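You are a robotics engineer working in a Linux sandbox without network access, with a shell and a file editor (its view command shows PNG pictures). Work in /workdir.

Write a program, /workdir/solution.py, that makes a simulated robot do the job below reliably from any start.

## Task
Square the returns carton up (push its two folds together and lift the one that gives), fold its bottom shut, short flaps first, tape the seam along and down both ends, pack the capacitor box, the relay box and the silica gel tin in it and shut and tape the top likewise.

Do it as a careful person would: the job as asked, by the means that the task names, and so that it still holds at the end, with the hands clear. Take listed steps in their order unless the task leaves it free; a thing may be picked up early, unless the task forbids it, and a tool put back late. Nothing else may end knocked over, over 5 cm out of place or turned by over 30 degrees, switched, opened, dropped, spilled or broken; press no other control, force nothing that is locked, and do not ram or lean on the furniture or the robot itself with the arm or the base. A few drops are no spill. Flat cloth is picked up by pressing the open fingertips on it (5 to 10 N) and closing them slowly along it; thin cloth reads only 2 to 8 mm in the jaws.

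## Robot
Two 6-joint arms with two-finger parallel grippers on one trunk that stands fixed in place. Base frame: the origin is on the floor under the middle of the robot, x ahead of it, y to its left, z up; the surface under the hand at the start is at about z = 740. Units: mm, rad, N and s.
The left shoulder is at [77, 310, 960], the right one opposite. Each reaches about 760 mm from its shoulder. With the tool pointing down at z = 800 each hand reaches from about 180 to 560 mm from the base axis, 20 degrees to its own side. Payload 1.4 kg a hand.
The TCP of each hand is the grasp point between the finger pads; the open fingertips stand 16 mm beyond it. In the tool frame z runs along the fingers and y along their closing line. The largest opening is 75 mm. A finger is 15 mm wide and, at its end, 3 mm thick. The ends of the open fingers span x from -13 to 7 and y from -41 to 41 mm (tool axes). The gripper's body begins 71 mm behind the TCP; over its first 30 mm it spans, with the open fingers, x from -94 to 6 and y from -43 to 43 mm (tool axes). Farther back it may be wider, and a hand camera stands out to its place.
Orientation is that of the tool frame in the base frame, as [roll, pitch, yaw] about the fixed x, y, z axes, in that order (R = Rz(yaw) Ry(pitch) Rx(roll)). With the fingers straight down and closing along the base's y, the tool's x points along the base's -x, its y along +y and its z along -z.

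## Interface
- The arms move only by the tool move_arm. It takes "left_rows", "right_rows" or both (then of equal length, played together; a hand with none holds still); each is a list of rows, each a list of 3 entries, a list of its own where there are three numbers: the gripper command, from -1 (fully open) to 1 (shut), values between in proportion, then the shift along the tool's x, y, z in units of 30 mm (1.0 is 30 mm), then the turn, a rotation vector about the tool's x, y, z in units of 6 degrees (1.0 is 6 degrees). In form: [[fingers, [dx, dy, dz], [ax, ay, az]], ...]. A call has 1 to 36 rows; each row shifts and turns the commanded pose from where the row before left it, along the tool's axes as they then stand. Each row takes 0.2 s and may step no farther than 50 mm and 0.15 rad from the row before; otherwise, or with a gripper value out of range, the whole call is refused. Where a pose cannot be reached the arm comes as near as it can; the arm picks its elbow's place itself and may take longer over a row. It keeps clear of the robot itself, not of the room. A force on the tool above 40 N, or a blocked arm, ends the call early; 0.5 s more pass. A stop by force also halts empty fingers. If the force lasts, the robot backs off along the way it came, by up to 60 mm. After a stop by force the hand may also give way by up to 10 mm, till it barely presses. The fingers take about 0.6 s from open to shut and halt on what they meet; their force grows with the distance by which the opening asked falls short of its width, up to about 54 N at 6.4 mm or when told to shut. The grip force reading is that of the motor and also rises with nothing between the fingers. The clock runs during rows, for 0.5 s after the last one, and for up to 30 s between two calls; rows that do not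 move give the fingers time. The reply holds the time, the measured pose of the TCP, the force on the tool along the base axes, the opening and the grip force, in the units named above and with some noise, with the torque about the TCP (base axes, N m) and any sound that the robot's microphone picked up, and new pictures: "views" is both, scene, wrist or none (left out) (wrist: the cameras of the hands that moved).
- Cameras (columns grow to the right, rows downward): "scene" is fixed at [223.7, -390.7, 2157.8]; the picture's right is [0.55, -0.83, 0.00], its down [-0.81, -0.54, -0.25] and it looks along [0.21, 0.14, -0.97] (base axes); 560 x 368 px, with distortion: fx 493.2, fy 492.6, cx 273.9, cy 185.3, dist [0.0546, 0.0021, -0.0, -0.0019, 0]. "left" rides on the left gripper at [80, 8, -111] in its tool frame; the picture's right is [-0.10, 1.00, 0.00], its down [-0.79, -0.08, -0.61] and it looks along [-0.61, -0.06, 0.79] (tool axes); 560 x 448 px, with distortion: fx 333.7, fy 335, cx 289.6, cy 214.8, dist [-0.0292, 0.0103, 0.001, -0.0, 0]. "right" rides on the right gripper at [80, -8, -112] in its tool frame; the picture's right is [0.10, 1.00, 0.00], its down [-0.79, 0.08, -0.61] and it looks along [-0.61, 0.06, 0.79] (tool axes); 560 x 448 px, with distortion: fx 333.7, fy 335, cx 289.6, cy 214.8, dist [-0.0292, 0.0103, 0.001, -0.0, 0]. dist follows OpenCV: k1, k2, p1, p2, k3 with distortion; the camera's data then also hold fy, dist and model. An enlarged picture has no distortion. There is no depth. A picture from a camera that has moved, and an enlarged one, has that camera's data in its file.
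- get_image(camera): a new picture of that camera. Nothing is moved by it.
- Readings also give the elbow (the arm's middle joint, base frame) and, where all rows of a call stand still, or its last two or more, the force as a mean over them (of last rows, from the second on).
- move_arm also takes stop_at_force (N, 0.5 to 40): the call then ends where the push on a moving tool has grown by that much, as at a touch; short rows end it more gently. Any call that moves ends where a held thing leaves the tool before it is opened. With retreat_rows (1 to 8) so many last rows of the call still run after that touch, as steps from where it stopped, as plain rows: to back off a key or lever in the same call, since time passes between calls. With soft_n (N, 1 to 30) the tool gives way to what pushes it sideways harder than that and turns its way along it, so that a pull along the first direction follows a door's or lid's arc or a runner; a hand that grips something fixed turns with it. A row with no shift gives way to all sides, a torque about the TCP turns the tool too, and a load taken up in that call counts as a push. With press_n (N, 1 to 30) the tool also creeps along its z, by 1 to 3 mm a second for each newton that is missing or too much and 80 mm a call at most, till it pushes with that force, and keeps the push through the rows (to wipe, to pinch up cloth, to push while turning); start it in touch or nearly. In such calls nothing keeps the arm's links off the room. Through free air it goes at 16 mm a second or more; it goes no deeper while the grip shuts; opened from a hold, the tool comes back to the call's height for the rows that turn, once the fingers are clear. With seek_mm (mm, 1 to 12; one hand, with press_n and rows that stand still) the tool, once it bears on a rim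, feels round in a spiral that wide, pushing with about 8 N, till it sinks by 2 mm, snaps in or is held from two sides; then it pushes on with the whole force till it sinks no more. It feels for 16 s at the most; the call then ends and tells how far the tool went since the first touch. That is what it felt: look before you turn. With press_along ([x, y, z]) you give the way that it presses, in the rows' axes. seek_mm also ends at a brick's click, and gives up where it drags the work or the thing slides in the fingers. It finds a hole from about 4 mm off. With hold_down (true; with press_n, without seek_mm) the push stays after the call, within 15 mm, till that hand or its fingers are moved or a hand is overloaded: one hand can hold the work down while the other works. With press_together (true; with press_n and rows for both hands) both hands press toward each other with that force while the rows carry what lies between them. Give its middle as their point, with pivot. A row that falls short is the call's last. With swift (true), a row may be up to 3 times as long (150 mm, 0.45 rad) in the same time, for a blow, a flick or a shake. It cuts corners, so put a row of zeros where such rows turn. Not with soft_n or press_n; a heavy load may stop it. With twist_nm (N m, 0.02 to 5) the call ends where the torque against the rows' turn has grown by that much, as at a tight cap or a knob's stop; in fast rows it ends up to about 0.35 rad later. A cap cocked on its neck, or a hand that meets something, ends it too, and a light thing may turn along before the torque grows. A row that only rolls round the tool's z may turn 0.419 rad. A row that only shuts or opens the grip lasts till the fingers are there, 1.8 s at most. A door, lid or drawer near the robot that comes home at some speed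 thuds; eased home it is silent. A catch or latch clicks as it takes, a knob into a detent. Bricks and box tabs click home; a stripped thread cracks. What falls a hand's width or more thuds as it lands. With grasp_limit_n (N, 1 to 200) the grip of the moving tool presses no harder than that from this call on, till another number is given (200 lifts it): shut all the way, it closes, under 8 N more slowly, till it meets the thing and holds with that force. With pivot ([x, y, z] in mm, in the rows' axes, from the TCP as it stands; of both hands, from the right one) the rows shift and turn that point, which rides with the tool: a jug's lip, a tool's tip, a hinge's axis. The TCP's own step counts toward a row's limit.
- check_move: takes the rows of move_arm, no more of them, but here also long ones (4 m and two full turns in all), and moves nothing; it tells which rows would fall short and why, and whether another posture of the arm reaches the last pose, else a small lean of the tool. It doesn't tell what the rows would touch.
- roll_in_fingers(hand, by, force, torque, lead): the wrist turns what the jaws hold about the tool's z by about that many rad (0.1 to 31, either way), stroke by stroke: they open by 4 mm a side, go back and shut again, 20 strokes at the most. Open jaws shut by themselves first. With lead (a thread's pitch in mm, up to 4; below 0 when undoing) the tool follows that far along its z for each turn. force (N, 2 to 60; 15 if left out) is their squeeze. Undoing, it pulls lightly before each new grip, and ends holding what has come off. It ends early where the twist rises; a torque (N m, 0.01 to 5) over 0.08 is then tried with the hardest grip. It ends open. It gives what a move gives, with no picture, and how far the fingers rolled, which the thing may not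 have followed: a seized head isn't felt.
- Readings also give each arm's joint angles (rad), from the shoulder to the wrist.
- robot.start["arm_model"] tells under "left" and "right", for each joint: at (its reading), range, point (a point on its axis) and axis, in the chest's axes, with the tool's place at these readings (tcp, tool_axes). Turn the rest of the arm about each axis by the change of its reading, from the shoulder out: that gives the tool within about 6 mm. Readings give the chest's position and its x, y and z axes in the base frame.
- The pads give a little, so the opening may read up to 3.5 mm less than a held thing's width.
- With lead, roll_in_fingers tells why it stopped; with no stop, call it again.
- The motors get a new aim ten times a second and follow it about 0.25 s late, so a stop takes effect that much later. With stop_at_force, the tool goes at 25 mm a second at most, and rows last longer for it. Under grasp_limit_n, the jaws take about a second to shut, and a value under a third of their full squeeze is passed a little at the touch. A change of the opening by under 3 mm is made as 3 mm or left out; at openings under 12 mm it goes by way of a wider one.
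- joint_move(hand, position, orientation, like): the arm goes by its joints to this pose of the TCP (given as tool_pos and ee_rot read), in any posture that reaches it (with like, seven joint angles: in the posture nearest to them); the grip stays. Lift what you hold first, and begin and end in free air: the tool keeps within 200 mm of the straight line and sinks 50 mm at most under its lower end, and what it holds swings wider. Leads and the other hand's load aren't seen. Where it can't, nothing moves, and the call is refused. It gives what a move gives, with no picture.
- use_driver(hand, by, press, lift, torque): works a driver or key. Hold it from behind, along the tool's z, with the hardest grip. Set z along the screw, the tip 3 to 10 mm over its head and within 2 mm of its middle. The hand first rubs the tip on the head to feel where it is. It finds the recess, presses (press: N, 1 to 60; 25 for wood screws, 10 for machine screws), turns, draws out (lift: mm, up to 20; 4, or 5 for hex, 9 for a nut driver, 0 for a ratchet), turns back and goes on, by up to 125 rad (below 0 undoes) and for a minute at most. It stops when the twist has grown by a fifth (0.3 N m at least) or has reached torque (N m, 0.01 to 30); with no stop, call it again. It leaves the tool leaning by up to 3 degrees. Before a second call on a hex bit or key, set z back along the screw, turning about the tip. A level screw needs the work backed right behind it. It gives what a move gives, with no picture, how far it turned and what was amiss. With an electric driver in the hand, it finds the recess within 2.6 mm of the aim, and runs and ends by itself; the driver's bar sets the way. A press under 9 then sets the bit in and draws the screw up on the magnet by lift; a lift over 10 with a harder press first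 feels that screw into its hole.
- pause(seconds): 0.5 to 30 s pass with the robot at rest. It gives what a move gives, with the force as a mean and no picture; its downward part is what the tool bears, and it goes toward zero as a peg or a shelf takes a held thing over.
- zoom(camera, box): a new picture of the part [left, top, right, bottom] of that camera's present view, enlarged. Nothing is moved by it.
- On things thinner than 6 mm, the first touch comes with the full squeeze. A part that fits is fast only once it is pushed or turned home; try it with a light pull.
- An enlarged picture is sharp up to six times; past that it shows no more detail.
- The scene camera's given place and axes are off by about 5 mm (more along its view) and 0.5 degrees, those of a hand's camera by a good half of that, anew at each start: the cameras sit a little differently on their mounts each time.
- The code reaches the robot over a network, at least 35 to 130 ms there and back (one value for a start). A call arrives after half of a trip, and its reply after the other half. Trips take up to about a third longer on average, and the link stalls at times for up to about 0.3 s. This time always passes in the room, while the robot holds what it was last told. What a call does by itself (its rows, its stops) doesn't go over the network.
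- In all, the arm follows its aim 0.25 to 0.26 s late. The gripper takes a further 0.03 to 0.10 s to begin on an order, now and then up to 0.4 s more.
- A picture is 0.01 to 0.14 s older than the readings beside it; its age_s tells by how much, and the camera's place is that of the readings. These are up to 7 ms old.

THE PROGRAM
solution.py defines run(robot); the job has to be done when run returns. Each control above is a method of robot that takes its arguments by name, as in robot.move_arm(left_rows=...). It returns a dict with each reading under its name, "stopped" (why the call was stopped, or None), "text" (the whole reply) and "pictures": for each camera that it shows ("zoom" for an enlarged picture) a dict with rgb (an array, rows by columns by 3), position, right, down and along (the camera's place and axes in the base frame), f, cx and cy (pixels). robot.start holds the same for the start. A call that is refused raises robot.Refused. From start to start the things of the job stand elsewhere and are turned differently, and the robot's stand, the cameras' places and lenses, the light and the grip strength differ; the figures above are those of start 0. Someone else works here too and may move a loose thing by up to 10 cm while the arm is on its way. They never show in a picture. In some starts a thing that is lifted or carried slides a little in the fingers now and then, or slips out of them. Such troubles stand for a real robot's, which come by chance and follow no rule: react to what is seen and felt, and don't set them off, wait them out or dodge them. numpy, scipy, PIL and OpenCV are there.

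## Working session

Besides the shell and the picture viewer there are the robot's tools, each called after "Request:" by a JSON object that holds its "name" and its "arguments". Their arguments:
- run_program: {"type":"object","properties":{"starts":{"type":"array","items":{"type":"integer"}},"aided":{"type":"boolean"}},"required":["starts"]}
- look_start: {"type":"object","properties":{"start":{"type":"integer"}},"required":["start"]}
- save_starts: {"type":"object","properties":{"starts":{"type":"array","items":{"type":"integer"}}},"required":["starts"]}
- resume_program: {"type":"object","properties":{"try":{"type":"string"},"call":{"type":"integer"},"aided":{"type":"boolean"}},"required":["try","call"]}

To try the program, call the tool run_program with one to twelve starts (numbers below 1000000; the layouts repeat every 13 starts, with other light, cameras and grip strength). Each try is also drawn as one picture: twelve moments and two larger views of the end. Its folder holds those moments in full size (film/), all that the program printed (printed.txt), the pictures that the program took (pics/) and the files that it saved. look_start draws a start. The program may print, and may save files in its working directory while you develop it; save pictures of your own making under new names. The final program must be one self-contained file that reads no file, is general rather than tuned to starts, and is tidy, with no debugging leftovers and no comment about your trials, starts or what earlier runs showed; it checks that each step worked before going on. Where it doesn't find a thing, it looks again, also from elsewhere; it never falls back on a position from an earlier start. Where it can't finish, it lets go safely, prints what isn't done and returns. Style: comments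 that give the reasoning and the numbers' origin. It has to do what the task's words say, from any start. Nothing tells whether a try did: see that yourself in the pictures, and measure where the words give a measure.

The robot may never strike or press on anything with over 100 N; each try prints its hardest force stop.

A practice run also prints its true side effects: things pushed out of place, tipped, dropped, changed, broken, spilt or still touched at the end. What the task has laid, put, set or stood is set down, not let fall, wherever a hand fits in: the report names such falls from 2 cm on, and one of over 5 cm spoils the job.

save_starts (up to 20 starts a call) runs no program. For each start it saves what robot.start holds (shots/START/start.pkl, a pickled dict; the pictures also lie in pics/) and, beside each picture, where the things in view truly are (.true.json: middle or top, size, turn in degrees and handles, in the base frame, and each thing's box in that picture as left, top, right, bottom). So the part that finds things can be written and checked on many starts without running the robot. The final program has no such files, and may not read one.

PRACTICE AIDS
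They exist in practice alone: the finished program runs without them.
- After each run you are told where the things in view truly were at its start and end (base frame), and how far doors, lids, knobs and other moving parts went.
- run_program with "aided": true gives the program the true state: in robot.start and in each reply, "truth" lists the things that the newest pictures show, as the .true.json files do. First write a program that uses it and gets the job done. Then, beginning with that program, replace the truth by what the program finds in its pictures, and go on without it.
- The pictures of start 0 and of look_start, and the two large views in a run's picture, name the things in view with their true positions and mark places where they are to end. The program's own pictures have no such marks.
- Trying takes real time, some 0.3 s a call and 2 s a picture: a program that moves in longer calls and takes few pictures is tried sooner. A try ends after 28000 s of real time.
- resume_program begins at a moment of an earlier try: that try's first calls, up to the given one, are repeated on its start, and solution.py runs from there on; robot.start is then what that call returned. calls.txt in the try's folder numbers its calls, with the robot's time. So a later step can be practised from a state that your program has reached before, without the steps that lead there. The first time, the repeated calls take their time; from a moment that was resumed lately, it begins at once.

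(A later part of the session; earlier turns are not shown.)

```bash
cd /workdir && cat src/g_folding.py src/j_job.py
```

```text
class Folding(Bench):
    """Squares the carton up, folds its flaps and turns it over."""

    def square_up(self):
        if self.carton.skew < 35:
            self.shove(self.opening_spot(), lambda flat: self.opening_room(flat)[0] > 7)
            flat = self.carton
            self.lift_fold(30 if self.trial else 27)
            self.look(flat, skew=8)
        if self.carton.skew < 35:
            self.carton = self.eyes.flat()[0]
            raise Trouble("the carton's fold did not give")

    def opening_room(self, flat):
        """The room for opening the flat carton where it lies, and the left hand's lean and slant."""
        arms, others = self.arms, self.others()
        landings = np.array([flat.at(u, 0, 0) for u in (-235, -215, 215, 235)])
        bare = min(self.gap(landings).min() - 8, self.gap(flat.rim() - 15 * flat.u).min() + 14)
        if bare < 5 or abs(flat.yaw - 5) > 27:
            return min(bare, 0), None
        right = arms.least_room("right", [tip("right", down(flat.yaw, lean, side), flat.at(u, 0, height)) for u, height, lean, side in (
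            (230, 10, 10, -10), (140, 20, 10, -10), (110, 140, 24, -15), (-50, 145, 32, -15))], others, 1)
        ways = list(itertools.product((5, 15, 25, 35), (-33, -42)))
        rooms = np.min([arms.room("left", *stack(tip("left", down(flat.yaw, lean, min(side, slant)), flat.at(u, 0, 8))
                                                for lean, side in ways), others, 1)
                        for u, slant in ((-245, 0), (-200, 0), (-228, -48))], 0)
        best = np.argmax(np.minimum(rooms, 16))
        return min(bare, right, rooms[best]), ways[best]

    def opening_spot(self):
        """A place near the work spot where the flat carton can be opened even if it lies 2 cm off."""
        best = -np.inf, None
        for yaw in (2, 12, -8):
            flats = [[self.carton.but(x=x, y=y, yaw=yaw) for x in np.arange(max(360, self.table.near + 70), 501, 20)]
                     for y in range(-420, -119, 20)]
            rooms = np.float32([[min(self.opening_room(flat)[0], 14) for flat in row] for row in flats])
            scores = (rooms + cv2.erode(rooms, np.ones((3, 3)))).ravel()
            best = max(best, *((score - 0.03 * np.linalg.norm(flat.at(-60, 0, 0) - WORK_SPOT), flat)
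                               for score, flat in zip(scores, sum(flats, []))), key=lambda spot: spot[0])
            if best[0] > 24:
                break
        return best[1]

    def lift_fold(self, hardest):
        """The left fingertip stands against the left fold. The right one pushes the other fold toward
        it and lifts. The walls buckle under some 20 N, and that fold swings up on its 170 mm wall."""
        arms, flat, u = self.arms, self.carton, self.carton.u
        pad = vec(-3, 5, 6)
        folds = {"left": flat.at(-226, 0, 1), "right": flat.at(225, 0, 0)}
        lean, side = self.opening_room(flat)[1]

        def poses(force, inward=0.0, up=10.0, angle=0.0, hold=1):
            # The right finger overhangs a little: it then bears on the upper wall, which buckles soonest.
            R = down(flat.yaw, np.interp(angle, (10, 90), (10, 32)), np.interp(angle, (10, 60), (-10, -15)))
            held = down(flat.yaw, lean, np.interp(angle, (60, 105), (side, -48)))
            push = unit((inward - 410) * u - up * Z)
            return {"left": tip("left", held, folds["left"], 0.85 * force * u - hold * max(3.5, 0.3 * force) * Z),
                    "right": place("right", R, pad, folds["right"] - inward * u + up * Z, force * push)}

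        def arc(angle):
            # The toggle's push falls off quickly as the wall rises.
            force = np.interp(angle, (8, 12, 20, 30, 45, 75), (hardest, 15, 9, 7, 5, 3))
            return poses(force, 170 - 167 * np.cos(angle * DEG), 3 + 169 * np.sin(angle * DEG), angle)

        def apart(out, up):
            return {h: (p - out * SIDE[h] * u + up * Z, R) for h, (p, R) in poses(0, hold=0).items()}

        def span():
            return np.linalg.norm(arms.point("right", pad) - arms.point("left"))

        arms.travel(apart(0, 22), self.boxes(), dict(left=1, right=1))
        if not self.still_there():
            return
        for hand in HANDS:
            folds[hand] = folds[hand] + (arms.land(hand) - TABLE_Z) * Z
        # The slanted left finger would dig into the mat if it slid, so the carton is pushed up to it.
        arms.move(apart(0, 0), poses(3, 20), poses(5, 38), poses(11, 38), step=5, settle=3)
        gave, before = self.both_bear(dict(left=u, right=-u), 7.5), span()
        for hand, point in (("left", FINGERTIP), ("right", pad)):
            folds[hand] = folds[hand] + u * ((arms.point(hand, point) - folds[hand]) @ u)
        # The folds of a carton that has not opened stay as far apart; at 40 degrees they are 23 mm closer.
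        gave = (gave and arms.move(poses(13, 0, 22), poses(16, 0, 30), poses(hardest, 0, 32), step=3, settle=2)
                and arms.move(*[arc(angle) for angle in (*np.arange(10.5, 21, 1.5), *range(22, 41, 3))], step=12)
                and 11 < before - span() < 45)
        if gave or MOCK:
            # A crease that has been held for some 20 s springs back by about 35 degrees, and by more
            # after a shorter time. So the walls are taken that far beyond square.
            arms.move(*[arc(angle) for angle in range(43, 119, 3)], step=12)
            arms.wait(22)
            arms.move(*[arc(angle) for angle in range(113, 72, -4)], step=10)
            arms.move({"left": arms.shifted("left", -20 * u + 25 * Z), "right": arms.shifted("right", 70 * u + 10 * Z)}, step=10)
            self.carton = flat.moved(x=-88 * u[0], y=-88 * u[1]).but(skew=86)
        else:
            arms.move(poses(0, 0, 20, hold=0), apart(22, 40), step=10)

    def take_flaps(self, grips):
        """Pinches flaps of the working end ({hand: arguments of Carton.pinch})."""
        arms = self.arms
        arms.travel({h: self.carton.pinch(*grip, back=52) for h, grip in grips.items()},
                    self.boxes(), dict.fromkeys(grips, -0.5))
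        self.expect(self.still_there(), "the carton has been moved")
        self.expect(arms.move({h: self.carton.pinch(*grip) for h, grip in grips.items()}, step=12), "a finger met a flap's edge")
        arms.fingers(dict.fromkeys(grips, 1), 4, grasp_limit_n=45)
        self.mind_flaps(grips)

    def mind_flaps(self, hands):
        self.expect(all(1 < self.arms.width(hand) < 8 for hand in hands), "a flap is not in the jaws")

    def leave_flaps(self, hands):
        arms = self.arms
        self.mind_flaps(hands)
        arms.fingers(dict.fromkeys(hands, 0.2))
        arms.move({h: arms.shifted(h, -58 * arms.command[h][1][:, 2]) for h in hands}, step=15)

    def twist(self, farthest):
        """Takes the open sleeve by both short flaps and draws them past each other, to bend its creases
        beyond square. On the way it is carried to the work spot, just clear of the table."""
        arms, now = self.arms, self.carton
        square = self.free_spot(now.but(yaw=FOLD_YAW, skew=90), 25)
        twisted = self.free_spot(now.but(yaw=FOLD_YAW + 0.3 * (90 - farthest), skew=farthest), 25)
        there, back = now.way_to(twisted, 6), twisted.way_to(square, 5)
        stages = [(now, 52), *((c, 0) for c in there + back), (square, 52)]
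        grips = {}
        # A flap may be bent outward by 14 degrees, which eases the wrist, and it still springs back.
        for hand, side in (("left", LEFT), ("right", RIGHT)):
            options = list(itertools.product([side], (0, -25, 25), range(-45, 46, 15), (1, -1), (0, -14)))
            rooms = np.min([arms.room(hand, *stack(c.pinch(*grip, back=out) for grip in options),
                                      self.others() + c.boxes(side), 0) for c, out in stages], 0)
            grips[hand] = options[np.argmax(np.minimum(rooms, 15) - np.abs(options) @ vec(0, 0.03, 0.03, 0, 0.1))]
            print("   grip", grips[hand], rooms.max())

        def poses(carton, up=5.0):
            return {h: (p + up * Z, R) for h in HANDS for p, R in [carton.pinch(*grips[h])]}

        self.take_flaps(grips)
        arms.move(*map(poses, there), step=12, swing=0.07)
        arms.wait(15)
        arms.move(*map(poses, back), poses(square, 0), step=12, swing=0.07)
        self.carton = square
        self.leave_flaps(HANDS)
        self.look(now, skew=8)

    def true_up(self):
        """The creases spring back by some 35 degrees. A sleeve that is left askew by over 15 degrees
        collapses when its flaps are pushed."""
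        if abs(self.carton.skew - 90) > 7:
            self.twist(90 + np.sign(90 - self.carton.skew) * (35 + 6 * self.trial))
        self.expect(abs(self.carton.skew - 90) < 7 + 2 * self.trial, "the carton does not stay square")

    def stand_up(self):
        lying = self.carton
        if lying.pitch < 45:
            self.tip_over()
            self.look(lying, skew=8)
        self.expect(self.carton.pitch > 45, "the carton did not stand up")

    def fold_short_flaps(self):
        """A fingertip on each short flap pushes it in beyond square, so that it stays nearly shut.
        Pushing off the middle, toward the sharp corners, squares a skewed carton on the way."""
        self.bring(FOLD_YAW, 45)
        arms, carton = self.arms, self.carton
        # Over the goods there is room for 115 degrees: the flap's edge then comes down to 64 mm.
        farthest = 115 if carton.under == SHUT else 125
        aside = np.clip(0.7 * (90 - carton.skew), -19, 19)

        @functools.cache
        def state(angle):
            return carton.but(skew=np.interp(angle, (0, 25), (carton.skew, 90))).bent(LEFT, angle).bent(RIGHT, angle)

        def pose(hand, stance, angle, off=3.0):
            heading, tilt, slant = stance
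            hinge, half, out, normal = state(angle).flap(LEFT if hand == "left" else RIGHT)
            R = turn(carton.v, -SIDE[hand] * slant * DEG) @ turn(carton.u, tilt * DEG) @ down(carton.yaw - heading * SIDE[hand])
            return tip(hand, R, hinge + 66 * out - off * normal + aside * unit(half))

        def stance(hand, headings, slants, stages):
            other_half = box(carton.at(200 * SIDE[hand], 0, 300), (400, 600, 600), carton.frame)
            return vec(*arms.easiest(hand, itertools.product(headings, (10, 20, 0, 30), slants),
                                     lambda stance: [pose(hand, stance, *stage) for stage in stages],
                                     self.others() + state(farthest).boxes() + [other_half], 1, 12))

        # Squeezed from end to end, the sleeve shears unless the fingertips hold on the flaps, as only
        # their flat sides do. From 55 degrees on the flaps brace it, and the hands turn to fit in it.
        first = {h: stance(h, (0, 15), (30, 40, 20), ((0, 45), (0,), (30,), (55,))) for h in HANDS}
        last = {h: stance(h, (60, 75, 90, 45, 105, 30), (20, 10, 30, 40), ((65, 30), (90,), (farthest,))) for h in HANDS}

        def poses(angle, off=3.0, turned=1.0):
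            return {h: pose(h, first[h] + turned * (last[h] - first[h]), angle, off) for h in HANDS}

        print("   grip", first, last, [round(arms.least_room(h, [poses(a, 3, np.interp(a, (55, 95), (0, 1)))[h] for a in range(0, farthest + 1, 5)], self.others() + state(farthest).boxes(), 1)) for h in HANDS])
        arms.travel(poses(0, 45, 0), self.boxes(), dict(left=1, right=1))
        self.expect(self.still_there(), "the carton has been moved")
        way = [poses(angle, turned=np.interp(angle, (55, 95), (0, 1))) for angle in np.linspace(0, farthest, 14)]
        self.expect(arms.move(*way, step=7), "a short flap is blocked")
        arms.wait(20)
        arms.move(*[poses(angle) for angle in np.linspace(farthest, 65, 5)], poses(65, 30), step=12)
        self.carton = state(75)
        view = self.look(skew=5)
        self.expect(is_folded(view, self.carton, LEFT) and is_folded(view, self.carton, RIGHT), "a short flap stands open")

    def fold_long_flap(self, side):
        """The left hand takes a long flap by its left corner and bends it in. For the first one,
        the right hand holds the short flaps down with the back of its fingers meanwhile."""
        if self.carton.flaps[side]:
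            return
        self.bring(FOLD_YAW, 30 if side == FAR and self.carton.under == SHUT else 45)
        arms, carton, s = self.arms, self.carton, 1 if side == FAR else -1
        grip = (103 * s, -74 * s, -s)

        def bend(angles, lower=4.0):
            poses = [carton.bent(side, angle).pinch(side, *grip) for angle in angles]
            # The last few degrees may be more than the wrist can do.
            arms.move(*[{"left": (p - lower * Z, R)} for i, (p, R) in enumerate(poses)
                        if i < 2 or inverse("left", p - lower * Z, R)[1] > 0.005], step=12)

        def back_of_fingers(heading, height):
            # Leaning by 39 degrees, the fingers' sloping backs lie level across both flaps.
            R = down(carton.yaw + heading, 39, 0, 180)
            return place("right", R, vec(-53, 0, -25), carton.at(0, -38, carton.top() - 6 + height))

        self.take_flaps({"left": (side, *grip)})
        if side == FAR:
            swept = [b for angle in (0, 16, 32, 48) for b in carton.bent(FAR, angle).boxes()[6:7]]
            heading = arms.easiest("right", range(92, 50, -6), lambda o: [back_of_fingers(o, up) for up in (48, -12)],
                                   self.others() + swept, 1, 15)
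            arms.travel({"right": back_of_fingers(heading, 48)}, self.boxes(), {"right": 1})
            arms.move({"right": back_of_fingers(heading, -12)}, step=7)
            bend(range(8, 49, 8))
            arms.move({"right": back_of_fingers(heading, 45)}, step=10)
            arms.travel({"right": (carton.at(170, -20, carton.top() + 50), down(carton.yaw + 30, 25))},
                        self.others() + carton.bent(side, 48).boxes())
            bend((56, 64, *range(71, 87, 3)))
        else:
            bend((*range(8, 81, 8), 86))
        arms.wait(12)
        bend((75, 65, 55, 50), 0)
        self.leave_flaps(["left"])
        self.carton = carton.bent(side, 47).bent(LEFT, 88).bent(RIGHT, 88)
        self.look(skew=3)

    def tip_over(self):
        """Lifts the carton between two fingertips, which press its end walls near the open end and
        off their middle. As the wrists turn, its weight swings that end toward the robot and up, to
        within some 30 degrees of upright. It is then set on its lowest edge and rolled down flat."""
        arms, before = self.arms, self.carton
        after = self.free_spot(before.but(pitch=90, yaw=FOLD_YAW), 25)
        start, end = (c.middle + c.axes @ vec(18 / np.tan(c.skew * DEG), 18, 32) for c in (before, after))
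        end, edge = end - 6 * Z, after.at(0, -89, -6)
        rolling = [edge + turn(after.u, back * DEG) @ (end - edge) for back in (48, 36, 24, 12, 0)]
        clear = 15 + np.linalg.norm((before.outline() - start) @ np.c_[before.v, Z], axis=-1).max()
        first, last = (vec(x, y, TABLE_Z + clear) for x, y, _ in (start, rolling[0]))
        way = [*((first + t * (last - first), t) for t in np.linspace(0, 1, 5)), *((where, 1) for where in rolling)]
        stages = [(start, 0, 24), (start, 0, 0), *((where, t, 0) for where, t in way[::2]), (end, 1, 0), (end, 1, 28)]

        def frame(t):
            return turn(Z, t * (after.yaw - before.yaw) * DEG) @ before.frame

        def pose(hand, stance, where, t, out, force=0.0):
            heading, slant, by, at_last = stance
            R = frame(t) @ turn(X, (at_last + (1 - t) * by) * DEG) @ turn(Y, -SIDE[hand] * slant * DEG) @ down(90 + heading)
            inward = SIDE[hand] * frame(t)[:, 0]
            return tip(hand, R, where - (124 + out) * inward, force * inward if force else None)

        def room(hand, options, where, t, out):
            boxes = self.others() + (before.boxes() if where is start else [box(where, (248, 400, 400), frame(t))])
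            return arms.room(hand, *stack(pose(hand, stance, where, t, out) for stance in options), boxes, 1)

        # Only the flat side of a finger holds on the board. The more the wrists turn, the less the tips have to slip.
        options = list(itertools.product((0, -20, 20, 160, 180, 200), (32, 44, 56), (90, 75, 60, 40), (-30, -15, 0, 15)))
        worth = vec(*[0.1 * min(by, 60 - before.pitch) - 0.05 * abs(wrap(heading, 180)) - 0.02 * slant
                      for heading, slant, by, _ in options])
        stances = {h: options[np.argmax(np.min([room(h, options, *stage) for stage in stages], 0).clip(max=10) + worth)] for h in HANDS}
        print("   grip", stances, [min(room(h, [stances[h]], *stage)[0] for stage in stages).round() for h in HANDS])

        def poses(*stage):
            return {h: pose(h, stances[h], *stage) for h in HANDS}

        arms.travel(poses(*stages[0]), self.boxes(), dict(left=1, right=1))
        self.expect(self.still_there(), "the carton has been moved")
        arms.move(poses(start, 0, 4), poses(start, 0, 0, 8), step=6, settle=3)
        self.expect(self.both_bear(dict(left=before.u, right=-before.u), 7), "the fingertips missed the carton")
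        arms.move(*[poses(*stage, 0, 8) for stage in way[:5]], step=10, swing=0.07, settle=3)
        arms.move(*[poses(*stage, 0, 8) for stage in way[5:]], step=8, settle=2)
        arms.move(poses(end, 1, 10), poses(*stages[-1]), step=5)
        self.carton = after

    def turn_over(self):
        if self.carton.flaps == SHUT:
            self.carton = self.carton.but(pitch=-90, flaps=OPEN, under=SHUT)
        for _ in range(4):
            pitch = pitch_of(self.look(), self.carton)
            if pitch != self.carton.pitch:
                self.carton = self.carton.but(pitch=pitch)
                self.look()
            if pitch == 90:
                return
            self.bring(FOLD_YAW, 50)
            self.tip_over()
        raise Trouble("the carton did not turn over")


class Job(Folding, Taping, Packing):
    """The steps of the job, and what is done when one of them fails."""

    def steps(self):
        def shut(end):
            return [("fold the %s's short flaps" % end, self.fold_short_flaps),
                    ("fold the %s's far flap" % end, lambda: self.fold_long_flap(FAR)),
                    ("fold the %s's near flap" % end, lambda: self.fold_long_flap(NEAR)),
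                    ("tape the %s" % end, self.tape)]

        return [("find the things", self.survey), ("open the carton", self.square_up), ("stand it up", self.stand_up),
                ("square it up", self.true_up), *shut("bottom"), ("turn it over", self.turn_over),
                *[("pack the " + name, lambda name=name: self.pack(name)) for name in Good.SIZES],
                *shut("top"), ("put the tape gun back", self.return_gun)]

    def back_off(self, hand):
        """Takes a hand straight away from whatever it is near, by the way that frees it best."""
        arms = self.arms
        p, R = arms.pose(hand)
        ways = [length * way for length in (0, 60, 120, 200) for way in (Z, -R[:, 2], unit(Z - R[:, 2]))]

        def worth(by):
            q, spare = inverse(hand, *stack((p + t * by, R) for t in (0.25, 0.5, 0.75, 1)))
            gaps = box_gaps(arms.balls(hand, q), self.boxes() + FIXED).min(-1)
            return min(gaps[-1], 25) + min(gaps.min(), 0) + 1000 * min(spare.min() - 0.02, 0) - 0.02 * np.linalg.norm(by)

        arms.move({hand: (p, R)}, step=10)
        arms.move({hand: (p + max(ways, key=worth), R)}, step=10, stop_at_force=15)

    def let_go(self):
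        """Frees both hands. What they carry is set down where it was picked up."""
        arms = self.arms
        for hand in HANDS:
            if hand in self.held and arms.width(hand) < 10:
                del self.held[hand]
                arms.load[hand] = NOTHING
        for hand in sorted(HANDS, key=lambda hand: hand not in self.held):
            if hand not in self.held and arms.grip[hand] > 0 and arms.width(hand) > 1:
                arms.fingers({hand: max(0.6 - arms.width(hand) / 37.5, -1)})
            self.back_off(hand)
        for hand, (thing, hold) in list(self.held.items()):
            arms.travel({hand: thing.pose(hold, 40)}, self.boxes(), step=25)
            if isinstance(thing, Gun):
                self.put_gun(thing, hold)
            else:
                self.put_good(hand, thing, hold, [thing.pose(hold, 70)])

    def recover(self):
        """Finds out anew where the carton and the gun are."""
        carton = self.carton
        if carton.flaps == carton.under == OPEN and carton.skew > 35:
            self.look(carton.but(pitch=0), carton.but(pitch=90), carton.but(pitch=0, skew=2), skew=8)
        else:
            self.look()
        self.find_gun()

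    def attempt(self, name, step):
        for self.trial in range(5):
            try:
                if self.trial and self.gun:
                    self.let_go()
                    self.recover()
                step()
                return True
            except (Trouble, self.arms.robot.Refused) as trouble:
                print("Trying to %s: %s." % (name, trouble))
        return False

    def stand_back(self):
        if self.gun:
            self.let_go()
            self.eyes.make_way(self.carton.outline(), self.boxes())


def run(robot):
    job = Job(robot)
    steps = job.steps()
    undone = [name for name, _ in itertools.dropwhile(lambda step: job.attempt(*step), steps)]
    job.attempt("stand back", job.stand_back)
    print("Not done: %s." % ", ".join(undone) if undone else "The carton is packed and taped.")
```

```bash
cd /workdir && cat src/h_taping.py src/i_packing.py
```

```text
class Taping(Bench):
    """Handles the tape gun."""

    def take_gun(self, grasp):
        arms = self.arms
        arms.travel({"right": self.gun.pose(grasp, 70)}, self.boxes(), {"right": -0.6})
        view = self.eyes.from_hand("right")
        gun, misfit = fit_outline(view, red_mask(view), self.gun, dict(x=4, y=4, yaw=2))
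        self.expect(misfit < 0.45 and np.linalg.norm(gun.centre - self.gun.centre) < 45, "the tape gun is not where it was")
        self.gun = gun
        if arms.move({"right": gun.pose(grasp, 50)}, {"right": gun.pose(grasp)}, step=15):
            arms.fingers({"right": 1}, 4, grasp_limit_n=200)
            self.held["right"], arms.load["right"] = (gun, grasp), grasp.balls()
            arms.move({"right": gun.pose(grasp, 28)}, step=8)
        self.mind_gun()

    def mind_gun(self):
        self.expect(17 < self.arms.width("right") < 27, "the tape gun is not in the hand")  # its handle is 21 mm thick

    def put_gun(self, gun, grasp):
        arms = self.arms
        arms.move({"right": gun.pose(grasp, -3)}, step=5)
        arms.fingers({"right": -0.6})
        del self.held["right"]
        arms.load["right"], self.gun = NOTHING, gun
        arms.move({"right": gun.pose(grasp, 70)})

    def carry_gun(self, goal):
        """Moves the gun to a goal unless it is there, lying on its side and just clear of the table."""
        arms = self.arms
        if np.linalg.norm(goal.centre - self.gun.centre) < 25 and abs(wrap(goal.yaw - self.gun.yaw)) < 10:
            return
        grasps = [Grasp(tilt, -1, side) for side in (0, 10, 20) for tilt in (20, 32, 45)]
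        grasp = arms.easiest("right", grasps, lambda grasp: [gun.pose(grasp, up) for gun in (self.gun, goal) for up in (0, 70)],
                             self.table.tall + self.carton.boxes(), -0.6, 15)
        self.take_gun(grasp)
        gun = self.gun
        self.gun_home = self.gun_home or gun
        way = [gun.moved(t * (goal.x - gun.x), t * (goal.y - gun.y), t * wrap(goal.yaw - gun.yaw)) for t in np.linspace(0, 1, 6)]
        arms.move(*[{"right": gun.pose(grasp, 28)} for gun in way], step=15)
        self.mind_gun()
        self.put_gun(goal, grasp)

    def return_gun(self):
        home = self.gun_home
        self.carry_gun(home)
        self.find_gun()
        print("      home", home.centre, home.yaw, self.gun.centre, self.gun.yaw)
        self.expect(np.linalg.norm(home.centre - self.gun.centre) < 32 and abs(wrap(home.yaw - self.gun.yaw)) < 15,
                    "the tape gun is not back in its place")

    def tape(self):
        """The left hand presses the long flaps shut, astride the seam, while the right one tapes."""
        arms = self.arms
        self.bring(TAPE_YAW, 25)
        self.carry_gun(GUN_READY)
        carton = self.carton

        def astride(lean):
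            return [tip("left", down(carton.yaw - 90, lean), carton.at(-35, 0, carton.top() + height), -force * Z)
                    for height, force in ((85, 0), (45, 0), (20, 6), (2, 25))]

        above, *pressing = astride(arms.easiest("left", (44, 50, 56, 62), astride, [], -1, 5))
        arms.travel({"left": above}, self.boxes(), {"left": -1})
        self.expect(self.still_there(), "the carton has been moved")
        arms.move(*[{"left": pose} for pose in pressing], step=6, settle=2)
        self.expect(MOCK or abs(arms.point("left")[2] - TABLE_Z - carton.top()) < 20, "the flaps do not go flat")
        self.take_gun(TAPING)
        # A strip that has gone astray is covered by the next, laid a little to one side.
        self.roll_tape(carton.but(flaps=SHUT), (0, 6, -6)[self.trial % 3], 0.5 * self.trial)
        self.carton = carton.but(flaps=SHUT)
        seam = seam_taped(self.look(), self.carton).mean()
        tails = [self.eyes.tail(hand, self.carton, self.boxes()) for hand in HANDS]
        print("      taped", seam, tails)
        # A full tail is 60 mm long. Those of the top run into those of the bottom.
        if not MOCK and (seam < 0.95 or min(tails) < (90 if carton.under == SHUT else 50)):
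            self.carton = self.carton.but(flaps=carton.flaps)
            raise Trouble("the tape does not cover the seam and both ends")

    def roll_tape(self, carton, aside, harder):
        """Draws the roller up the right end, along the seam and down the left end. Places are those
        of the roller's axis, from the middle of the carton's top: it has a radius of 12 mm."""
        arms = self.arms
        roller, top = TAPING.in_tool(Gun.ROLLER), carton.at(0, 0, carton.top())
        weights = (TAPING.in_tool(vec(15, -8, 0)), 4), (vec(-44, 0, -70), 4)  # the gun and the hand
        error = vec(0, 0, 0)  # where the roller is read to be, less where it is on the carton
        trim = vec(0, 0, 0)  # what the command needs beyond that

        def pose(u, height, swing, force=0 * X):
            R = carton.frame @ turn(Y, -swing * DEG) @ np.c_[-Z, X, -Y] @ TAPING.axes
            return place("right", R, roller, top + carton.frame @ (vec(u, 0, height) + error + trim), carton.frame @ force, weights)

        def read():
            return (arms.point("right", roller) - top) @ carton.frame

        def go(*stations, step=8):
            """Gives by how much the roller falls short of the last station."""
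            arms.move(*[{"right": pose(*station)} for station in stations], step=step, settle=2)
            self.mind_gun()
            u, height = stations[-1][:2]
            short = vec(u, 0, height) + error - read()
            print("      ", np.round(stations[-1][:3]), "short", short.round(), "F", (arms.force("right") @ carton.frame + 4.5 * Z).round(), "trim", trim.round(), "err", error.round(), arms.sounds.count("rip"))
            return short

        def roll(normal, newtons, *stations, pull=1.2):
            """Along one face. The soft wrist trails and strays, which is made up for as it goes."""
            for station in stations:
                short = go((*station, -newtons * normal + pull * np.cross(normal, Y)))
                self.expect(MOCK or abs(short @ normal) < 28 and np.abs(short).max() < 40, "the roller has lost its way on the carton")
                trim[:] = np.clip(trim + vec(0.5, 0.8, 0.5) * (short - normal * (normal @ short)), -25, 25)
                error[:] -= 0.7 * normal * (normal @ short) * (not MOCK)

        def beside(lean):
            return [tip("left", down(carton.yaw - 90, lean, -30), carton.at(-75, 66, carton.top() + height), -force * Z)
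                    for height, force in ((55, 0), (10, 5), (0, 17))]

        pressing = beside(arms.easiest("left", (38, 45, 52, 59), beside, [], 1, 5))
        arms.travel({"right": pose(172, -62, -8)}, self.others() + carton.boxes())
        short = go((172, -64, -8))
        error[1] = aside - short[1] - self.eyes.off_seam(carton, arms.point("right", roller))
        trim += short + error
        free = trim.copy()
        go((146, -64, -8))
        # The tape sticks from some 4 N on, and is then heard to rip off the roll.
        # Much more than that would push the carton from under the left hand.
        for newtons in vec(4.7, 5.7, 6.7) + harder:
            roll(X, newtons, (136, -64, -8), (136, -62, -8), pull=0)
            arms.sounds = []
            roll(X, newtons, (136, -50, -8), (136, -38, -8), (136, -26, -8))
            if "rip" in arms.sounds or MOCK:
                break
        roll(X, newtons, (136, -14, -8), (136, -3, -8))
        trim[::2] = free[::2]
        go((134, 8, -6, -3 * X), (126, 20, -3, -1.5 * X), (110, 22, 0, -1.2 * X))
        roll(Z, 3, (110, 12, 2))
        roll(Z, 5, (110, 12, 2), *[(u, 12, 8) for u in (90, 68, 46, 25)])
        roll(Z, 5, (25, 12, 8), pull=-0.5)
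        # The tape now holds the flaps, and the left hand can leave the seam. Should the carton
        # shift meanwhile, the roller goes with it.
        before = read()
        arms.move({"left": arms.shifted("left", 70 * Z)}, step=10)
        arms.fingers({"left": 1})
        arms.move(*[{"left": pose} for pose in pressing], step=10, settle=2)
        error[:2] += (read() - before)[:2]
        roll(Z, 5, *[(u, 12, np.interp(u, (-112, 0), (52, 12))) for u in (0, -25, -50, -72, -94, -112)])
        # The roller drops off the far edge when its axis is 4 to 14 mm beyond, which tells where that edge is.
        for u in range(-126, -190, -9):
            edge = read()[0]
            if go((u, 12, 52, -5 * Z - 1.2 * X))[2] > 9:
                break
        error[0], trim[::2] = edge + 129, free[::2]
        go((-150, -6, 52, -1.2 * Z), (-142, -8, 52, -1.2 * Z))
        roll(-X, 4.2 + harder, (-136, -8, 52), *[(-136, height, 52) for height in (-10, -22, -34, -46, -58, -66)])
        # Drawn away by some 10 cm, the tape snaps.
        trim[:] = free
        go((-170, -58, 45), (-215, -25, 32), (-205, 50, 22), step=12)
        arms.move({"left": pressing[0]}, step=10)
        self.eyes.make_way(carton.outline(), self.others() + carton.boxes(), ["left"])
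        go((-120, 75, 22), (60, 75, 5), (210, 75, -8), step=25)
        arms.travel({"right": self.gun.pose(TAPING, 28)}, self.others() + carton.boxes())
        self.mind_gun()
        self.put_gun(self.gun, TAPING)


class Packing(Bench):
    """Packs the goods. The right hand reaches into the carton; the left one passes it what lies too far."""
    # Places (u, v) on the carton's floor that the hand can reach between the upright flaps.
    SLOTS = {"capacitor box": (-42, -29), "relay box": (-42, 40), "silica gel tin": (58, -12)}
    LEANS = (0, 10, 20, 30, 40)

    def hold_rooms(self, hand, goods, holds, boxes):
        """The room for each hold (columns) on each of some goods (rows), on it and above it."""
        p, R = stack(good.pose(hold) for good in goods for hold in holds)
        rooms = [self.arms.room(hand, p + by, R, boxes, -1) for by in (0 * Z, 50 * Z, R @ vec(20, 0, -75))]
        return np.min(rooms, 0).reshape(len(goods), len(holds))

    def best_hold(self, hand, good, lean, boxes):
        """The best hold with this lean, and its worth: the room, less a share for being askew.
        Jaws that are up to 24 degrees off a box's sides still pull it straight as they shut."""
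        headings = range(0, 360, 15) if good.round else [way + off for way in (0, 180) for off in (0, -12, 12, -24, 24)]
        holds = list(itertools.product(headings, [lean], (0, -10, 10, -20, 20)))
        askew = [0.35 * abs(side) + 0.3 * abs(wrap(heading, 180)) * (not good.round) for heading, _, side in holds]
        worth = np.minimum(self.hold_rooms(hand, [good], holds, boxes)[0], 15) - askew
        return worth.max(), holds[worth.argmax()]

    def slot(self, name):
        """The places that a good passes on its way down into the carton, where it ends in its slot."""
        carton, (u, v), height = self.carton, self.SLOTS[name], Good.SIZES[name][2]
        return [Good(name, carton.at(u, share * v, 8 + height + up), carton.yaw + 90)
                for up, share in ((215, 0), (170, 0), (125, 0), (80, 0), (60, 1), (0, 1))]

    def find_good(self, name):
        """Looks for a good with the scene camera, and where that fails, with the left hand's."""
        self.goods[name] = None
        self.eyes.make_way(grid(np.arange(260, 740, 40), np.arange(-80, 400, 40)), self.boxes())
        self.goods[name] = self.eyes.good(self.eyes.view(), name, self.boxes())
        for x, y in ((420, 120), (560, 120), (420, 270), (560, 270), (380, -10)):
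            if self.goods[name]:
                return
            spot = vec(x, y, TABLE_Z + 6 + Good.SIZES[name][2])
            good, score = match_rim(self.eyes.peer("left", spot, Z, self.boxes(), 210), Good(name, spot, 0), 110, 1.5)
            self.goods[name] = good if score > 0.55 else None
        self.expect(self.goods[name], "the %s is not to be found" % name)

    def take_good(self, hand, name, hold):
        arms, guess = self.arms, self.goods[name]
        p, R = guess.pose(hold)
        arms.travel({hand: (p + R @ vec(20, 0, -75), R)}, self.boxes(), {hand: -1})
        seen, score = match_rim(self.eyes.from_hand(hand), guess, 45, 1.0, 5)
        x, y, _ = seen.top - guess.top
        good = self.goods[name] = guess.moved(x, y, 0 if guess.round else wrap(seen.yaw - guess.yaw, 180))
        self.expect(score > 0.22 and np.hypot(x, y) < 35 and abs(good.yaw - guess.yaw) < 15, "the %s is not where it was" % name)
        arms.move({hand: good.pose(hold, 38)}, step=12)
        # The lower fingertip feels for what the good stands on; both then shut some 12 mm above that.
        tilt = 41 * abs(np.sin(hold[2] * DEG))
        height = arms.land(hand, 75) - tilt - (good.top[2] - good.size[2])
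        self.expect(MOCK or height < 24, "a finger came down on the %s" % name)
        arms.move({hand: arms.shifted(hand, (5 + max(12 - tilt, 0)) * Z)}, step=5)
        arms.fingers({hand: 1}, 7, grasp_limit_n=12)  # no harder than is good for a light box
        self.held[hand], arms.load[hand] = (good, hold), good.balls(hold)
        arms.move({hand: arms.shifted(hand, 55 * Z)}, step=8)
        self.mind_good(hand)

    def mind_good(self, hand):
        good = self.held[hand][0]
        self.expect(MOCK or abs(self.arms.width(hand) + 1 - good.size[1]) < 5, "the %s is not in the hand" % good.name)

    def put_good(self, hand, good, hold, away):
        """Lowers a good until it stands, and lets go. `away` is where the hand goes from there."""
        arms = self.arms
        self.mind_good(hand)
        arms.move({hand: good.pose(hold, 25)}, step=10)
        arms.land(hand, 55)
        self.expect(MOCK or arms.pose(hand)[0][2] - good.pose(hold)[0][2] < 22, "the %s came down on something" % good.name)
        self.mind_good(hand)
        arms.fingers({hand: 1 - (good.size[1] + 10) / 37.5})
        del self.held[hand]
        arms.load[hand] = NOTHING
        arms.move({hand: arms.shifted(hand, 30 * Z)}, *[{hand: pose} for pose in away], step=15)

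    def pass_on(self, name, lean, boxes):
        """The left hand sets a good where the right one can take it with this lean."""
        good = self.goods[name]
        places = [Good(name, vec(x, y, TABLE_Z + 4 + good.size[2]), yaw) for x in range(300, 481, 30) for y in range(-40, 141, 30)
                  for yaw in ([0] if good.round else range(0, 180, 30)) if x > self.table.near + 35]
        gaps = np.array([box_gaps((place.top + place.rim()[0] - 20 * Z, 0), boxes).min() for place in places])
        places = [place for place, gap in zip(places, gaps) if gap > 30]
        self.expect(places, "there is no place to pass the %s on" % name)
        headings = range(0, 360, 45 if good.round else 180)
        taking = self.hold_rooms("right", places, [(heading, lean, 0) for heading in headings], boxes).max(1)
        # On the bare mat a good stands straighter than on the edge of the board.
        bare = np.array([self.table.gap(place.top + place.rim()[0]).min() > 0 for place in places])
        plans = []
        for own in (*self.LEANS, -15):
            worth, hold = self.best_hold("left", good, own, boxes)
            holds = [(heading, own, 0) for heading in headings]
            putting = self.hold_rooms("left", places, holds, boxes)
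            scores = np.minimum(np.minimum(putting.max(1), taking), 18) + 4 * bare
            best = scores.argmax()
            plans.append((min(worth + 6, scores[best]) + 0.2 * worth - 0.03 * abs(own), hold, places[best], holds[putting[best].argmax()]))
        worth, hold, place, put = max(plans, key=lambda plan: plan[0])
        print("   grip", round(worth), hold, place.top, place.yaw, put)
        self.take_good("left", name, hold)
        self.arms.travel({"left": place.pose(put, 55)}, self.boxes(), step=25)
        self.put_good("left", place, put, [place.pose(put, 70)])
        self.goods[name] = place

    def pack(self, name):
        arms = self.arms
        self.look()
        self.bring(FOLD_YAW, 40)
        if self.trial or not self.goods[name]:
            self.find_good(name)
        way = self.slot(name)
        holds = list(itertools.product((0, 180), range(10, 36, 5), (0, -6, 6, -12, 12)))
        rooms = arms.room("right", *stack(good.pose(hold) for good in way for hold in holds), self.carton.well(), -0.6).reshape(len(way), -1)
        # Brushing a flap from the inside does no harm, but coming down on its edge does.
        worth = np.minimum(rooms[:4].min(0), 20) + np.minimum(rooms[4:].min(0), 6) - np.abs(holds) @ vec(0, 0.05, 0.3)
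        hold = holds[worth.argmax()]
        print("   grip", hold, rooms[:, worth.argmax()])
        good, self.goods[name] = self.goods[name], None
        boxes, self.goods[name] = self.boxes(), good
        if self.best_hold("right", good, hold[1], boxes)[0] < 8:
            self.pass_on(name, hold[1], boxes)
        taking = self.best_hold("right", self.goods[name], hold[1], boxes)[1]
        self.eyes.make_way(np.vstack([self.goods[name].top + 120 * CIRCLE, self.carton.rim()]), self.boxes(), ["left"])
        self.take_good("right", name, taking)
        arms.travel({"right": way[0].pose(hold)}, self.boxes(), step=25)
        self.mind_good("right")
        self.expect(self.still_there(), "the carton has been moved")
        self.expect(arms.move(*[{"right": good.pose(hold)} for good in way[1:4]], step=10, stop_at_force=12) or MOCK, "the hand met a flap's edge")
        arms.move({"right": way[4].pose(hold)}, step=6)
        self.put_good("right", way[5], hold, [good.pose(hold) for good in way[4::-1]])
        del self.goods[name]
```

```bash
cd /workdir && cat src/d_pictures.py
```

```text
# ----------------------------------------------------------------------------- pictures
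class View:
    """A picture, freed of distortion, with its camera."""

    def __init__(self, picture, cast=vec(0, 0, 0)):
        self.position = vec(*picture["position"])
        self.axes = np.c_[picture["right"], picture["down"], picture["along"]]
        self.K = vec([picture["f"], 0, picture["cx"]], [0, picture.get("fy", picture["f"]), picture["cy"]], [0, 0, 1])
        self.rgb = np.ascontiguousarray(picture["rgb"])
        if "dist" in picture:
            self.rgb = cv2.undistort(self.rgb, self.K, vec(*picture["dist"]))
        self.size, self.cast = vec(*self.rgb.shape[1::-1]), cast.astype(np.float32)
        self.hidden = np.zeros(self.rgb.shape[:2], bool)  # where the arms are in the way

    def pixels(self, points):
        p = (points - self.position) @ self.axes @ self.K.T
        return p[..., :2] / np.maximum(p[..., 2:], 1.0)

    def sees(self, points):
        p = self.pixels(points)
        column, row = np.moveaxis(np.clip(p, 0, self.size - 1).astype(int), -1, 0)
        return ((p >= 0) & (p <= self.size - 1)).all(-1) & ~self.hidden[row, column]

    def on_level(self, pixels, z):
        """Where the rays through these pixels meet the level z."""
        rays = np.concatenate([pixels, np.ones_like(pixels[..., :1])], -1) @ np.linalg.inv(self.K).T @ self.axes.T
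        return self.position + rays * (z - self.position[2]) / rays[..., 2:]

    def sample(self, image, points):
        p = self.pixels(points).astype(np.float32)
        return cv2.remap(image.astype(np.float32), p[..., 0], p[..., 1], cv2.INTER_LINEAR)

    def tones(self, blur=0.8):
        """log(red / green), log(blue / green), log(green). A colour cast only shifts these."""
        light = np.log(cv2.GaussianBlur(self.rgb.astype(np.float32), (0, 0), blur) + 4)
        return np.dstack([light[..., 0] - light[..., 1], light[..., 2] - light[..., 1], light[..., 1]]) - self.cast

    def drawn(self, solids, balls=((), ())):
        """Where convex solids (given by their corners) and balls lie in the picture."""
        mask = np.zeros(self.rgb.shape[:2], np.uint8)
        for points in solids:
            hull = cv2.convexHull(np.int32(np.clip(self.pixels(points), -9000, 9000) * 16))
            cv2.fillConvexPoly(mask, hull, 1, shift=4)
        for centre, radius in zip(*balls):
            depth = (centre - self.position) @ self.axes[:, 2]
            if depth > 2 * radius:
                cv2.circle(mask, np.int32(self.pixels(centre)).tolist(), int(radius * self.K[0, 0] / depth), 1, -1)
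        return mask


def grid(xs, ys, z=TABLE_Z):
    return np.stack(np.meshgrid(xs, ys, [z], indexing="ij"), -1)[:, :, 0]


def opened(mask, size):
    disc = cv2.getStructuringElement(cv2.MORPH_ELLIPSE, (size, size))
    return cv2.morphologyEx(mask.astype(np.uint8), cv2.MORPH_OPEN, disc) > 0


def blobs(mask, least):
    """The connected parts of a mask that have at least so many pixels, the largest first."""
    count, labels, stats, _ = cv2.connectedComponentsWithStats(mask.astype(np.uint8))
    areas = stats[:, cv2.CC_STAT_AREA]
    return [labels == i for i in np.argsort(-areas) if i and areas[i] >= least]


# The table as far as the arms work on it, in cells of 4 mm.
CELL = 4.0
MAP = grid(np.arange(140, 820, CELL), np.arange(-800, 500, CELL))
# The tones of the carton's board in a picture whose greys are neutral.
CARD_TONE = vec(0.17, -0.40, 0.0)


def colour_cast(view):
    """What has to be taken from a camera's tones to make greys neutral. The carton is the only
    large tan thing on the table in front of the robot, so it serves as the reference."""
    places = grid(np.arange(200, 640, CELL), np.arange(-480, 150, CELL))
    tones = view.sample(view.tones(), places)[view.sees(places)]
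    red, blue, light = tones.T
    card = (red - blue > 0.3) & (blue < -0.1) & (red > -0.15) & (red < 0.6) & (light > 4.4)
    if card.sum() < 500:
        raise Trouble("no carton in sight")
    for _ in range(3):
        card = (np.abs(tones - np.median(tones[card], 0)) < vec(0.1, 0.1, 0.4)).all(-1)
    return np.median(tones[card], 0) - CARD_TONE


def colours(view):
    """Masks of the tan board and of the orange tape."""
    red, blue, _ = np.moveaxis(view.tones(), -1, 0)
    scarlet = (red > 0.2) & (blue > -0.45 * red - 0.08)
    orange = (red > 0.15) & (blue < -0.68) & (red < -0.62 * blue)
    return (red > 0.01) & (blue < -0.2) & ~scarlet & ~orange, orange


def board_mask(view):
    """The carton's board, with any tape on it."""
    return np.logical_or(*colours(view))


def red_mask(view):
    """The gun's red in a hand's picture, where strong light bleaches it to a pale pink."""
    red, blue, light = np.moveaxis(view.tones(), -1, 0)
    return (red > np.interp(light, (5.0, 5.4), (0.22, 0.05))) & (blue > -0.45 * red - 0.06)


def best_of(cost, steps, rounds=2):
    """The offsets, in the order of `steps`, that a simplex search finds to cost least."""
    best = np.zeros(len(steps))
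    for scale in 0.3 ** np.arange(rounds):
        simplex = best + np.vstack([0 * best, scale * np.eye(len(steps))])
        best = minimize(lambda x: cost(x * steps), best, method="Nelder-Mead",
                        options=dict(initial_simplex=simplex, xatol=0.03, fatol=np.inf, maxfev=50 * len(steps))).x
    return best * steps


def fit_outline(view, mask, guess, steps):
    """Changes a thing's pose, by the named steps, until its outline covers a mask. Gives the
    thing and its misfit: the area where the two differ, as a share of its own."""
    votes = np.where(view.hidden, 0, np.where(mask, 1, -1)).astype(np.float32)

    def shape(by):
        return guess.moved(**dict(zip(steps, by)))

    def cost(by):
        return -cv2.sumElems(cv2.bitwise_and(votes, votes, mask=view.drawn(shape(by).outline())))[0]

    thing = shape(best_of(cost, vec(*steps.values())))
    inside = view.drawn(thing.outline()) > 0
    near = cv2.dilate(inside.astype(np.uint8), np.ones((41, 41))) > 0
    wrong = (inside & (votes < 0)).sum() + (near & ~inside & (votes > 0)).sum()
    return thing, (wrong + 1) / ((inside & (votes > 0)).sum() + 1)


def card_patch(view, height):
    """The places, on a level so high above the table, of the largest patch of board."""
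    patches = blobs(opened((view.sample(board_mask(view), MAP + height * Z) > 0.5) & (MAP[..., 0] < 760), 7), 800)
    if not patches:
        raise Trouble("the carton is not in sight")
    return MAP[patches[0]]


def guess_flat(view):
    (x, y), (width, length), angle = cv2.minAreaRect(card_patch(view, 10)[:, :2].astype(np.float32))
    return Carton(x, y, wrap(angle + 90 * (width > length), 180), pitch=0, skew=2)


def slot_side(view, flat):
    """The flat carton with its yaw the right way round. The slots between the upper flaps show
    as dark lines 35 mm from the middle, on the side of the short wall."""
    light = view.tones()[..., 2]

    def depth(carton):
        lines = carton.at(0, 0, 12) + grid(np.arange(-47, -23.0), np.r_[-125:-60:4, 60:125:4], 0) @ [carton.u, carton.v, Z]
        profile = np.median(view.sample(light, lines), 1)
        return np.median(profile) - profile.min()

    return max(flat, flat.but(yaw=wrap(flat.yaw + 180)), key=depth)


def is_folded(view, carton, side):
    """Whether a flap is folded in: its lit face then ends in an edge, over the inside of the carton."""
    hinge, half, out, _ = carton.flap(side)
    inward = carton.flap(side, 0)[3]
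    places = hinge + 85 * out[2] * Z + grid(np.arange(32.0, 110), np.arange(-50.0, 51, 5), 0) @ [inward, unit(half), Z]
    tones = view.sample(view.tones(), places)
    step = np.median(np.abs(tones[:-10] - tones[10:]).max(-1), 1)
    face = np.percentile(tones[:-10, :, 2], 30, 1) > -0.5
    print("      folded", side, step[::4].round(1), face[::4] * 1)
    return bool(((step > 0.25) & face).any())


def tape_along(view, places):
    """For each row of places, 120 mm across a seam, whether the 48 mm tape lies there. In light
    and in shade it is redder than the board, by 0.75 and more in log(red / blue)."""
    red, blue, _ = np.moveaxis(view.sample(view.tones(), places), -1, 0)
    board = np.median((red - blue)[:, np.r_[:25, -25:0]])
    print("      tape", round(board, 2), np.sort(red - blue, 1)[::10, -36].round(1))
    return (red - blue > board + 0.42).sum(1) > 35


def seam_taped(view, carton):
    """For each millimetre along the middle of the carton's upper face, whether there is tape."""
    return tape_along(view, carton.at(0, 0, 106 + 83 * (carton.under == OPEN or carton.pitch < 90))
                      + grid(np.arange(-108.0, 108), np.arange(-60.0, 60), 0) @ carton.frame.T)


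def pitch_of(view, carton):
    """Which way up the carton is once its bottom is taped; its outline is much the same each way.
    It shows the tape, a wall that is evenly lit, or its shaded inside."""
    if seam_taped(view, carton.but(pitch=-90)).mean() > 0.5:
        return -90
    face = carton.at(0, -30 * (carton.pitch == 0), 183) + grid(np.arange(-100.0, 101, 4), np.arange(-64.0, 65, 4), 0) @ carton.frame.T
    low, high = np.percentile(view.sample(view.tones()[..., 2], face), (8, 92))
    print("      face", round(low, 2), round(high, 2))
    return 0 if low > -0.35 and high - low < 0.25 else 90


def fingertip_error(view, p, R):
    """From where shut fingertips are seen to where the hand's pose puts them: one vector, or none."""
    read = p + R @ FINGERTIP
    places = read + grid(np.arange(-55.0, 55), np.arange(-55.0, 55), 0)
    red, blue, light = np.moveaxis(view.sample(view.tones(2), places), -1, 0)
    # The fingers are a dark grey, tinted a little by the carton. An opening of 7 mm drops its slots.
    dark = blobs(opened((np.hypot(red, blue) < 0.3) & (light < -0.4), 7), 100)
    if not dark:
        return []
    # They form a wedge, and its point lies farthest along the line from the middle of its base.
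    way = unit(read - view.on_level(view.pixels(p + R @ vec(-40, 0, -62)), read[2]))
    along = places[dark[0]] @ way
    end = places[dark[0]][along > along.max() - 4].mean(0) + way
    DEBUG(view, end, read)
    return [read - end]


def find_gun(view):
    """The gun, or None. Its hub is the thickest red thing, its handle the red next to that."""
    places = grid(np.arange(150, 760, CELL), np.arange(-860, -250, CELL), TABLE_Z + 50)
    red = opened((view.sample(red_mask(view), places) > 0.5) & view.sees(places), 3)
    red = cv2.morphologyEx(red.astype(np.uint8), cv2.MORPH_CLOSE, np.ones((3, 3))) > 0
    thickness = CELL * cv2.distanceTransform(red.astype(np.uint8), cv2.DIST_L2, 5)
    hub = places[np.unravel_index(thickness.argmax(), red.shape)]
    handle = red & (np.abs(np.linalg.norm(places - hub, axis=-1) - 130) < 75)
    if thickness.max() < 22 or handle.sum() < 50:
        return None
    yaw = (np.arctan2(*(hub - places[handle].mean(0))[1::-1]) - np.arctan2(*(Gun.HUB - Gun.HANDLE)[1::-1])) / DEG
    guess = Gun(*(hub - turn(Z, yaw * DEG) @ Gun.HUB)[:2], wrap(yaw))
    gun, misfit = fit_outline(view, red_mask(view), guess, dict(x=5, y=5, yaw=4))
    return gun if misfit < 0.4 else None


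def match_rim(view, guess, reach, cell, depth=0.0):
    """Looks for a good's top face within `reach` of a guess: an edge all round, with the right
    colour just inside. From near by, its distance can be told too, by steps of `depth`.
    Gives the best match and its score, from 0 to 1."""
    span = np.arange(-reach - 70, reach + 70, cell)
    places = guess.top + grid(span, span, 0)
    scale = view.K[0, 0] / np.linalg.norm(guess.top - view.position)
    tones = view.sample(view.tones(max(0.6, 0.5 * cell * scale)), places)
    seen = view.sees(places)
    red, blue, light = np.moveaxis(tones, -1, 0)
    grey = np.clip(1.8 - np.hypot(red, blue) / 0.16, 0, 1)
    # The white box is brighter than what is round it, unless that too is bleached (5.55 is full scale).
    usual = min(np.median(light[seen]) if seen.any() else 0, 5.1 - view.cast[2])
    colour = {"relay box": np.clip((blue - red - 0.12) / 0.2, 0, 1), "silica gel tin": grey,
              "capacitor box": grey * np.clip((light - usual) / 0.3, 0, 1)}
    colour = (colour[guess.name] * seen).astype(np.float32)
    slopes = np.stack(np.gradient(tones, axis=(0, 1)), -1) * seen[..., None, None]
    tensor = np.einsum("ijca,ijcb->ijab", slopes, slopes)[..., [0, 0, 1], [0, 1, 1]].astype(np.float32)

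    def edge(t, normals):
        nx, ny = normals[..., 0], normals[..., 1]
        across = t[..., 0] * nx * nx + 2 * t[..., 1] * nx * ny + t[..., 2] * ny * ny
        # Only slopes across the rim count, and strong ones no more than clear ones.
        return (across / (t[..., 0] + t[..., 2] + 0.03 ** 2)) ** 2

    def score(edges, inside):
        sides = edges.reshape(4, 8, *edges.shape[1:]).mean(1)
        return (0.7 * sides.mean(0) + 0.3 * sides.min(0)) * (0.25 + 0.75 * inside.mean(0))

    pad = int(70 / cell)

    def shifted(image, by):
        i, j = np.round(by[:2] / cell).astype(int) + pad
        return image[i:i + len(span) - 2 * pad, j:j + len(span) - 2 * pad]

    found = []
    for yaw in [0] if guess.round else range(0, 180, 5):
        points, normals = Good(guess.name, guess.top, yaw).rim()
        edges = {tuple(n): cv2.dilate(edge(tensor, n), np.ones((3, 3))) for n in np.unique(normals, axis=0)}
        scores = score(np.array([shifted(edges[tuple(n)], p) for p, n in zip(points, normals)]),
                       np.array([shifted(colour, p - 3 * n) for p, n in zip(points, normals)]))
        i, j = np.unravel_index(scores.argmax(), scores.shape)
        found.append((scores[i, j], yaw, places[i + pad, j + pad]))
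    _, yaw, top = max(found, key=lambda match: match[0])

    def at(image, points):
        on_level = view.position + (points - view.position) * (
            (guess.top[2] - view.position[2]) / (points[:, 2:] - view.position[2]))
        cells = ((on_level - places[0, 0]) / cell).astype(np.float32)
        return cv2.remap(image, cells[:, 1:2], cells[:, :1], cv2.INTER_LINEAR)[:, 0]

    def shape(by):
        # A top that is nearer to the camera than guessed looks larger.
        middle = top + vec(by[0], by[1], 0) + by[2] * unit(view.position - top)
        return Good(guess.name, middle, yaw + by[3])

    def cost(by):
        good = shape(by)
        points, normals = good.rim()
        return (by[2] / 150) ** 2 - score(edge(at(tensor, good.top + points), normals),
                                          at(colour, good.top + points - 3 * normals))

    by = best_of(cost, vec(cell, cell, depth, 3))
    return shape(by), -cost(by)


class Table:
    """Where the table's mat is bare, and what stands up behind the work."""

    def __init__(self, view, carton):
        self.bare = np.ones(MAP.shape[:2], bool)  # until it is seen not to be
        self.edge = 0
        self.update(view, carton)
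        # The near edge: the first row of the map that is mostly mat.
        counts = (self.bare & view.sees(MAP)).sum(1)
        self.edge = np.argmax(counts > 0.6 * np.percentile(counts, 80))
        self.near = min(MAP[self.edge, 0, 0], 370)
        # What reaches in from behind (the leaflet on its stand) may be as tall as that, 280 mm.
        self.tall = []
        for part in blobs(self.update(view, carton) & (MAP[..., 0] > 560) & (np.abs(MAP[..., 1] + 285) < 415), 300):
            if part[-3:].any():
                middle, size, angle = cv2.minAreaRect(MAP[part][:, :2].astype(np.float32))
                self.tall.append(box((*middle, TABLE_Z + 140), (*size, 280), turn(Z, angle * DEG)))

    def update(self, view, carton):
        """Takes in what a picture shows beside the carton. Gives the places that are taken."""
        red, blue, light = np.moveaxis(view.sample(view.tones(1.5), MAP), -1, 0)
        behind = view.sample(view.drawn([carton.outline().reshape(-1, 3)]) | view.hidden, MAP) > 0
        seen = view.sees(MAP) & ~(cv2.dilate(behind.astype(np.uint8), np.ones((7, 7))) > 0)
        # The mat is green, though glare may bleach it nearly white.
        green = (red + blue < np.interp(light, (-0.3, -0.1), (-0.15, -0.06))) & (red < 0.04) & (blue < -0.03)
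        self.bare[seen] = green[seen]
        taken = ~self.bare
        taken[:self.edge] = False
        taken = np.any([np.zeros_like(taken), *blobs(opened(taken, 6), 80)], 0)
        outside, inside = (cv2.distanceTransform(m.astype(np.uint8), cv2.DIST_L2, 5) for m in (~taken, taken))
        self.gaps = CELL * (outside - inside)
        return taken

    def gap(self, points):
        """The distance from these places to the nearest that was not bare (below 0 inside those)."""
        cells = np.round((points[..., :2] - MAP[0, 0, :2]) / CELL).astype(int)
        i, j = np.moveaxis(np.clip(cells, 0, np.array(self.gaps.shape) - 1), -1, 0)
        return self.gaps[i, j]
```

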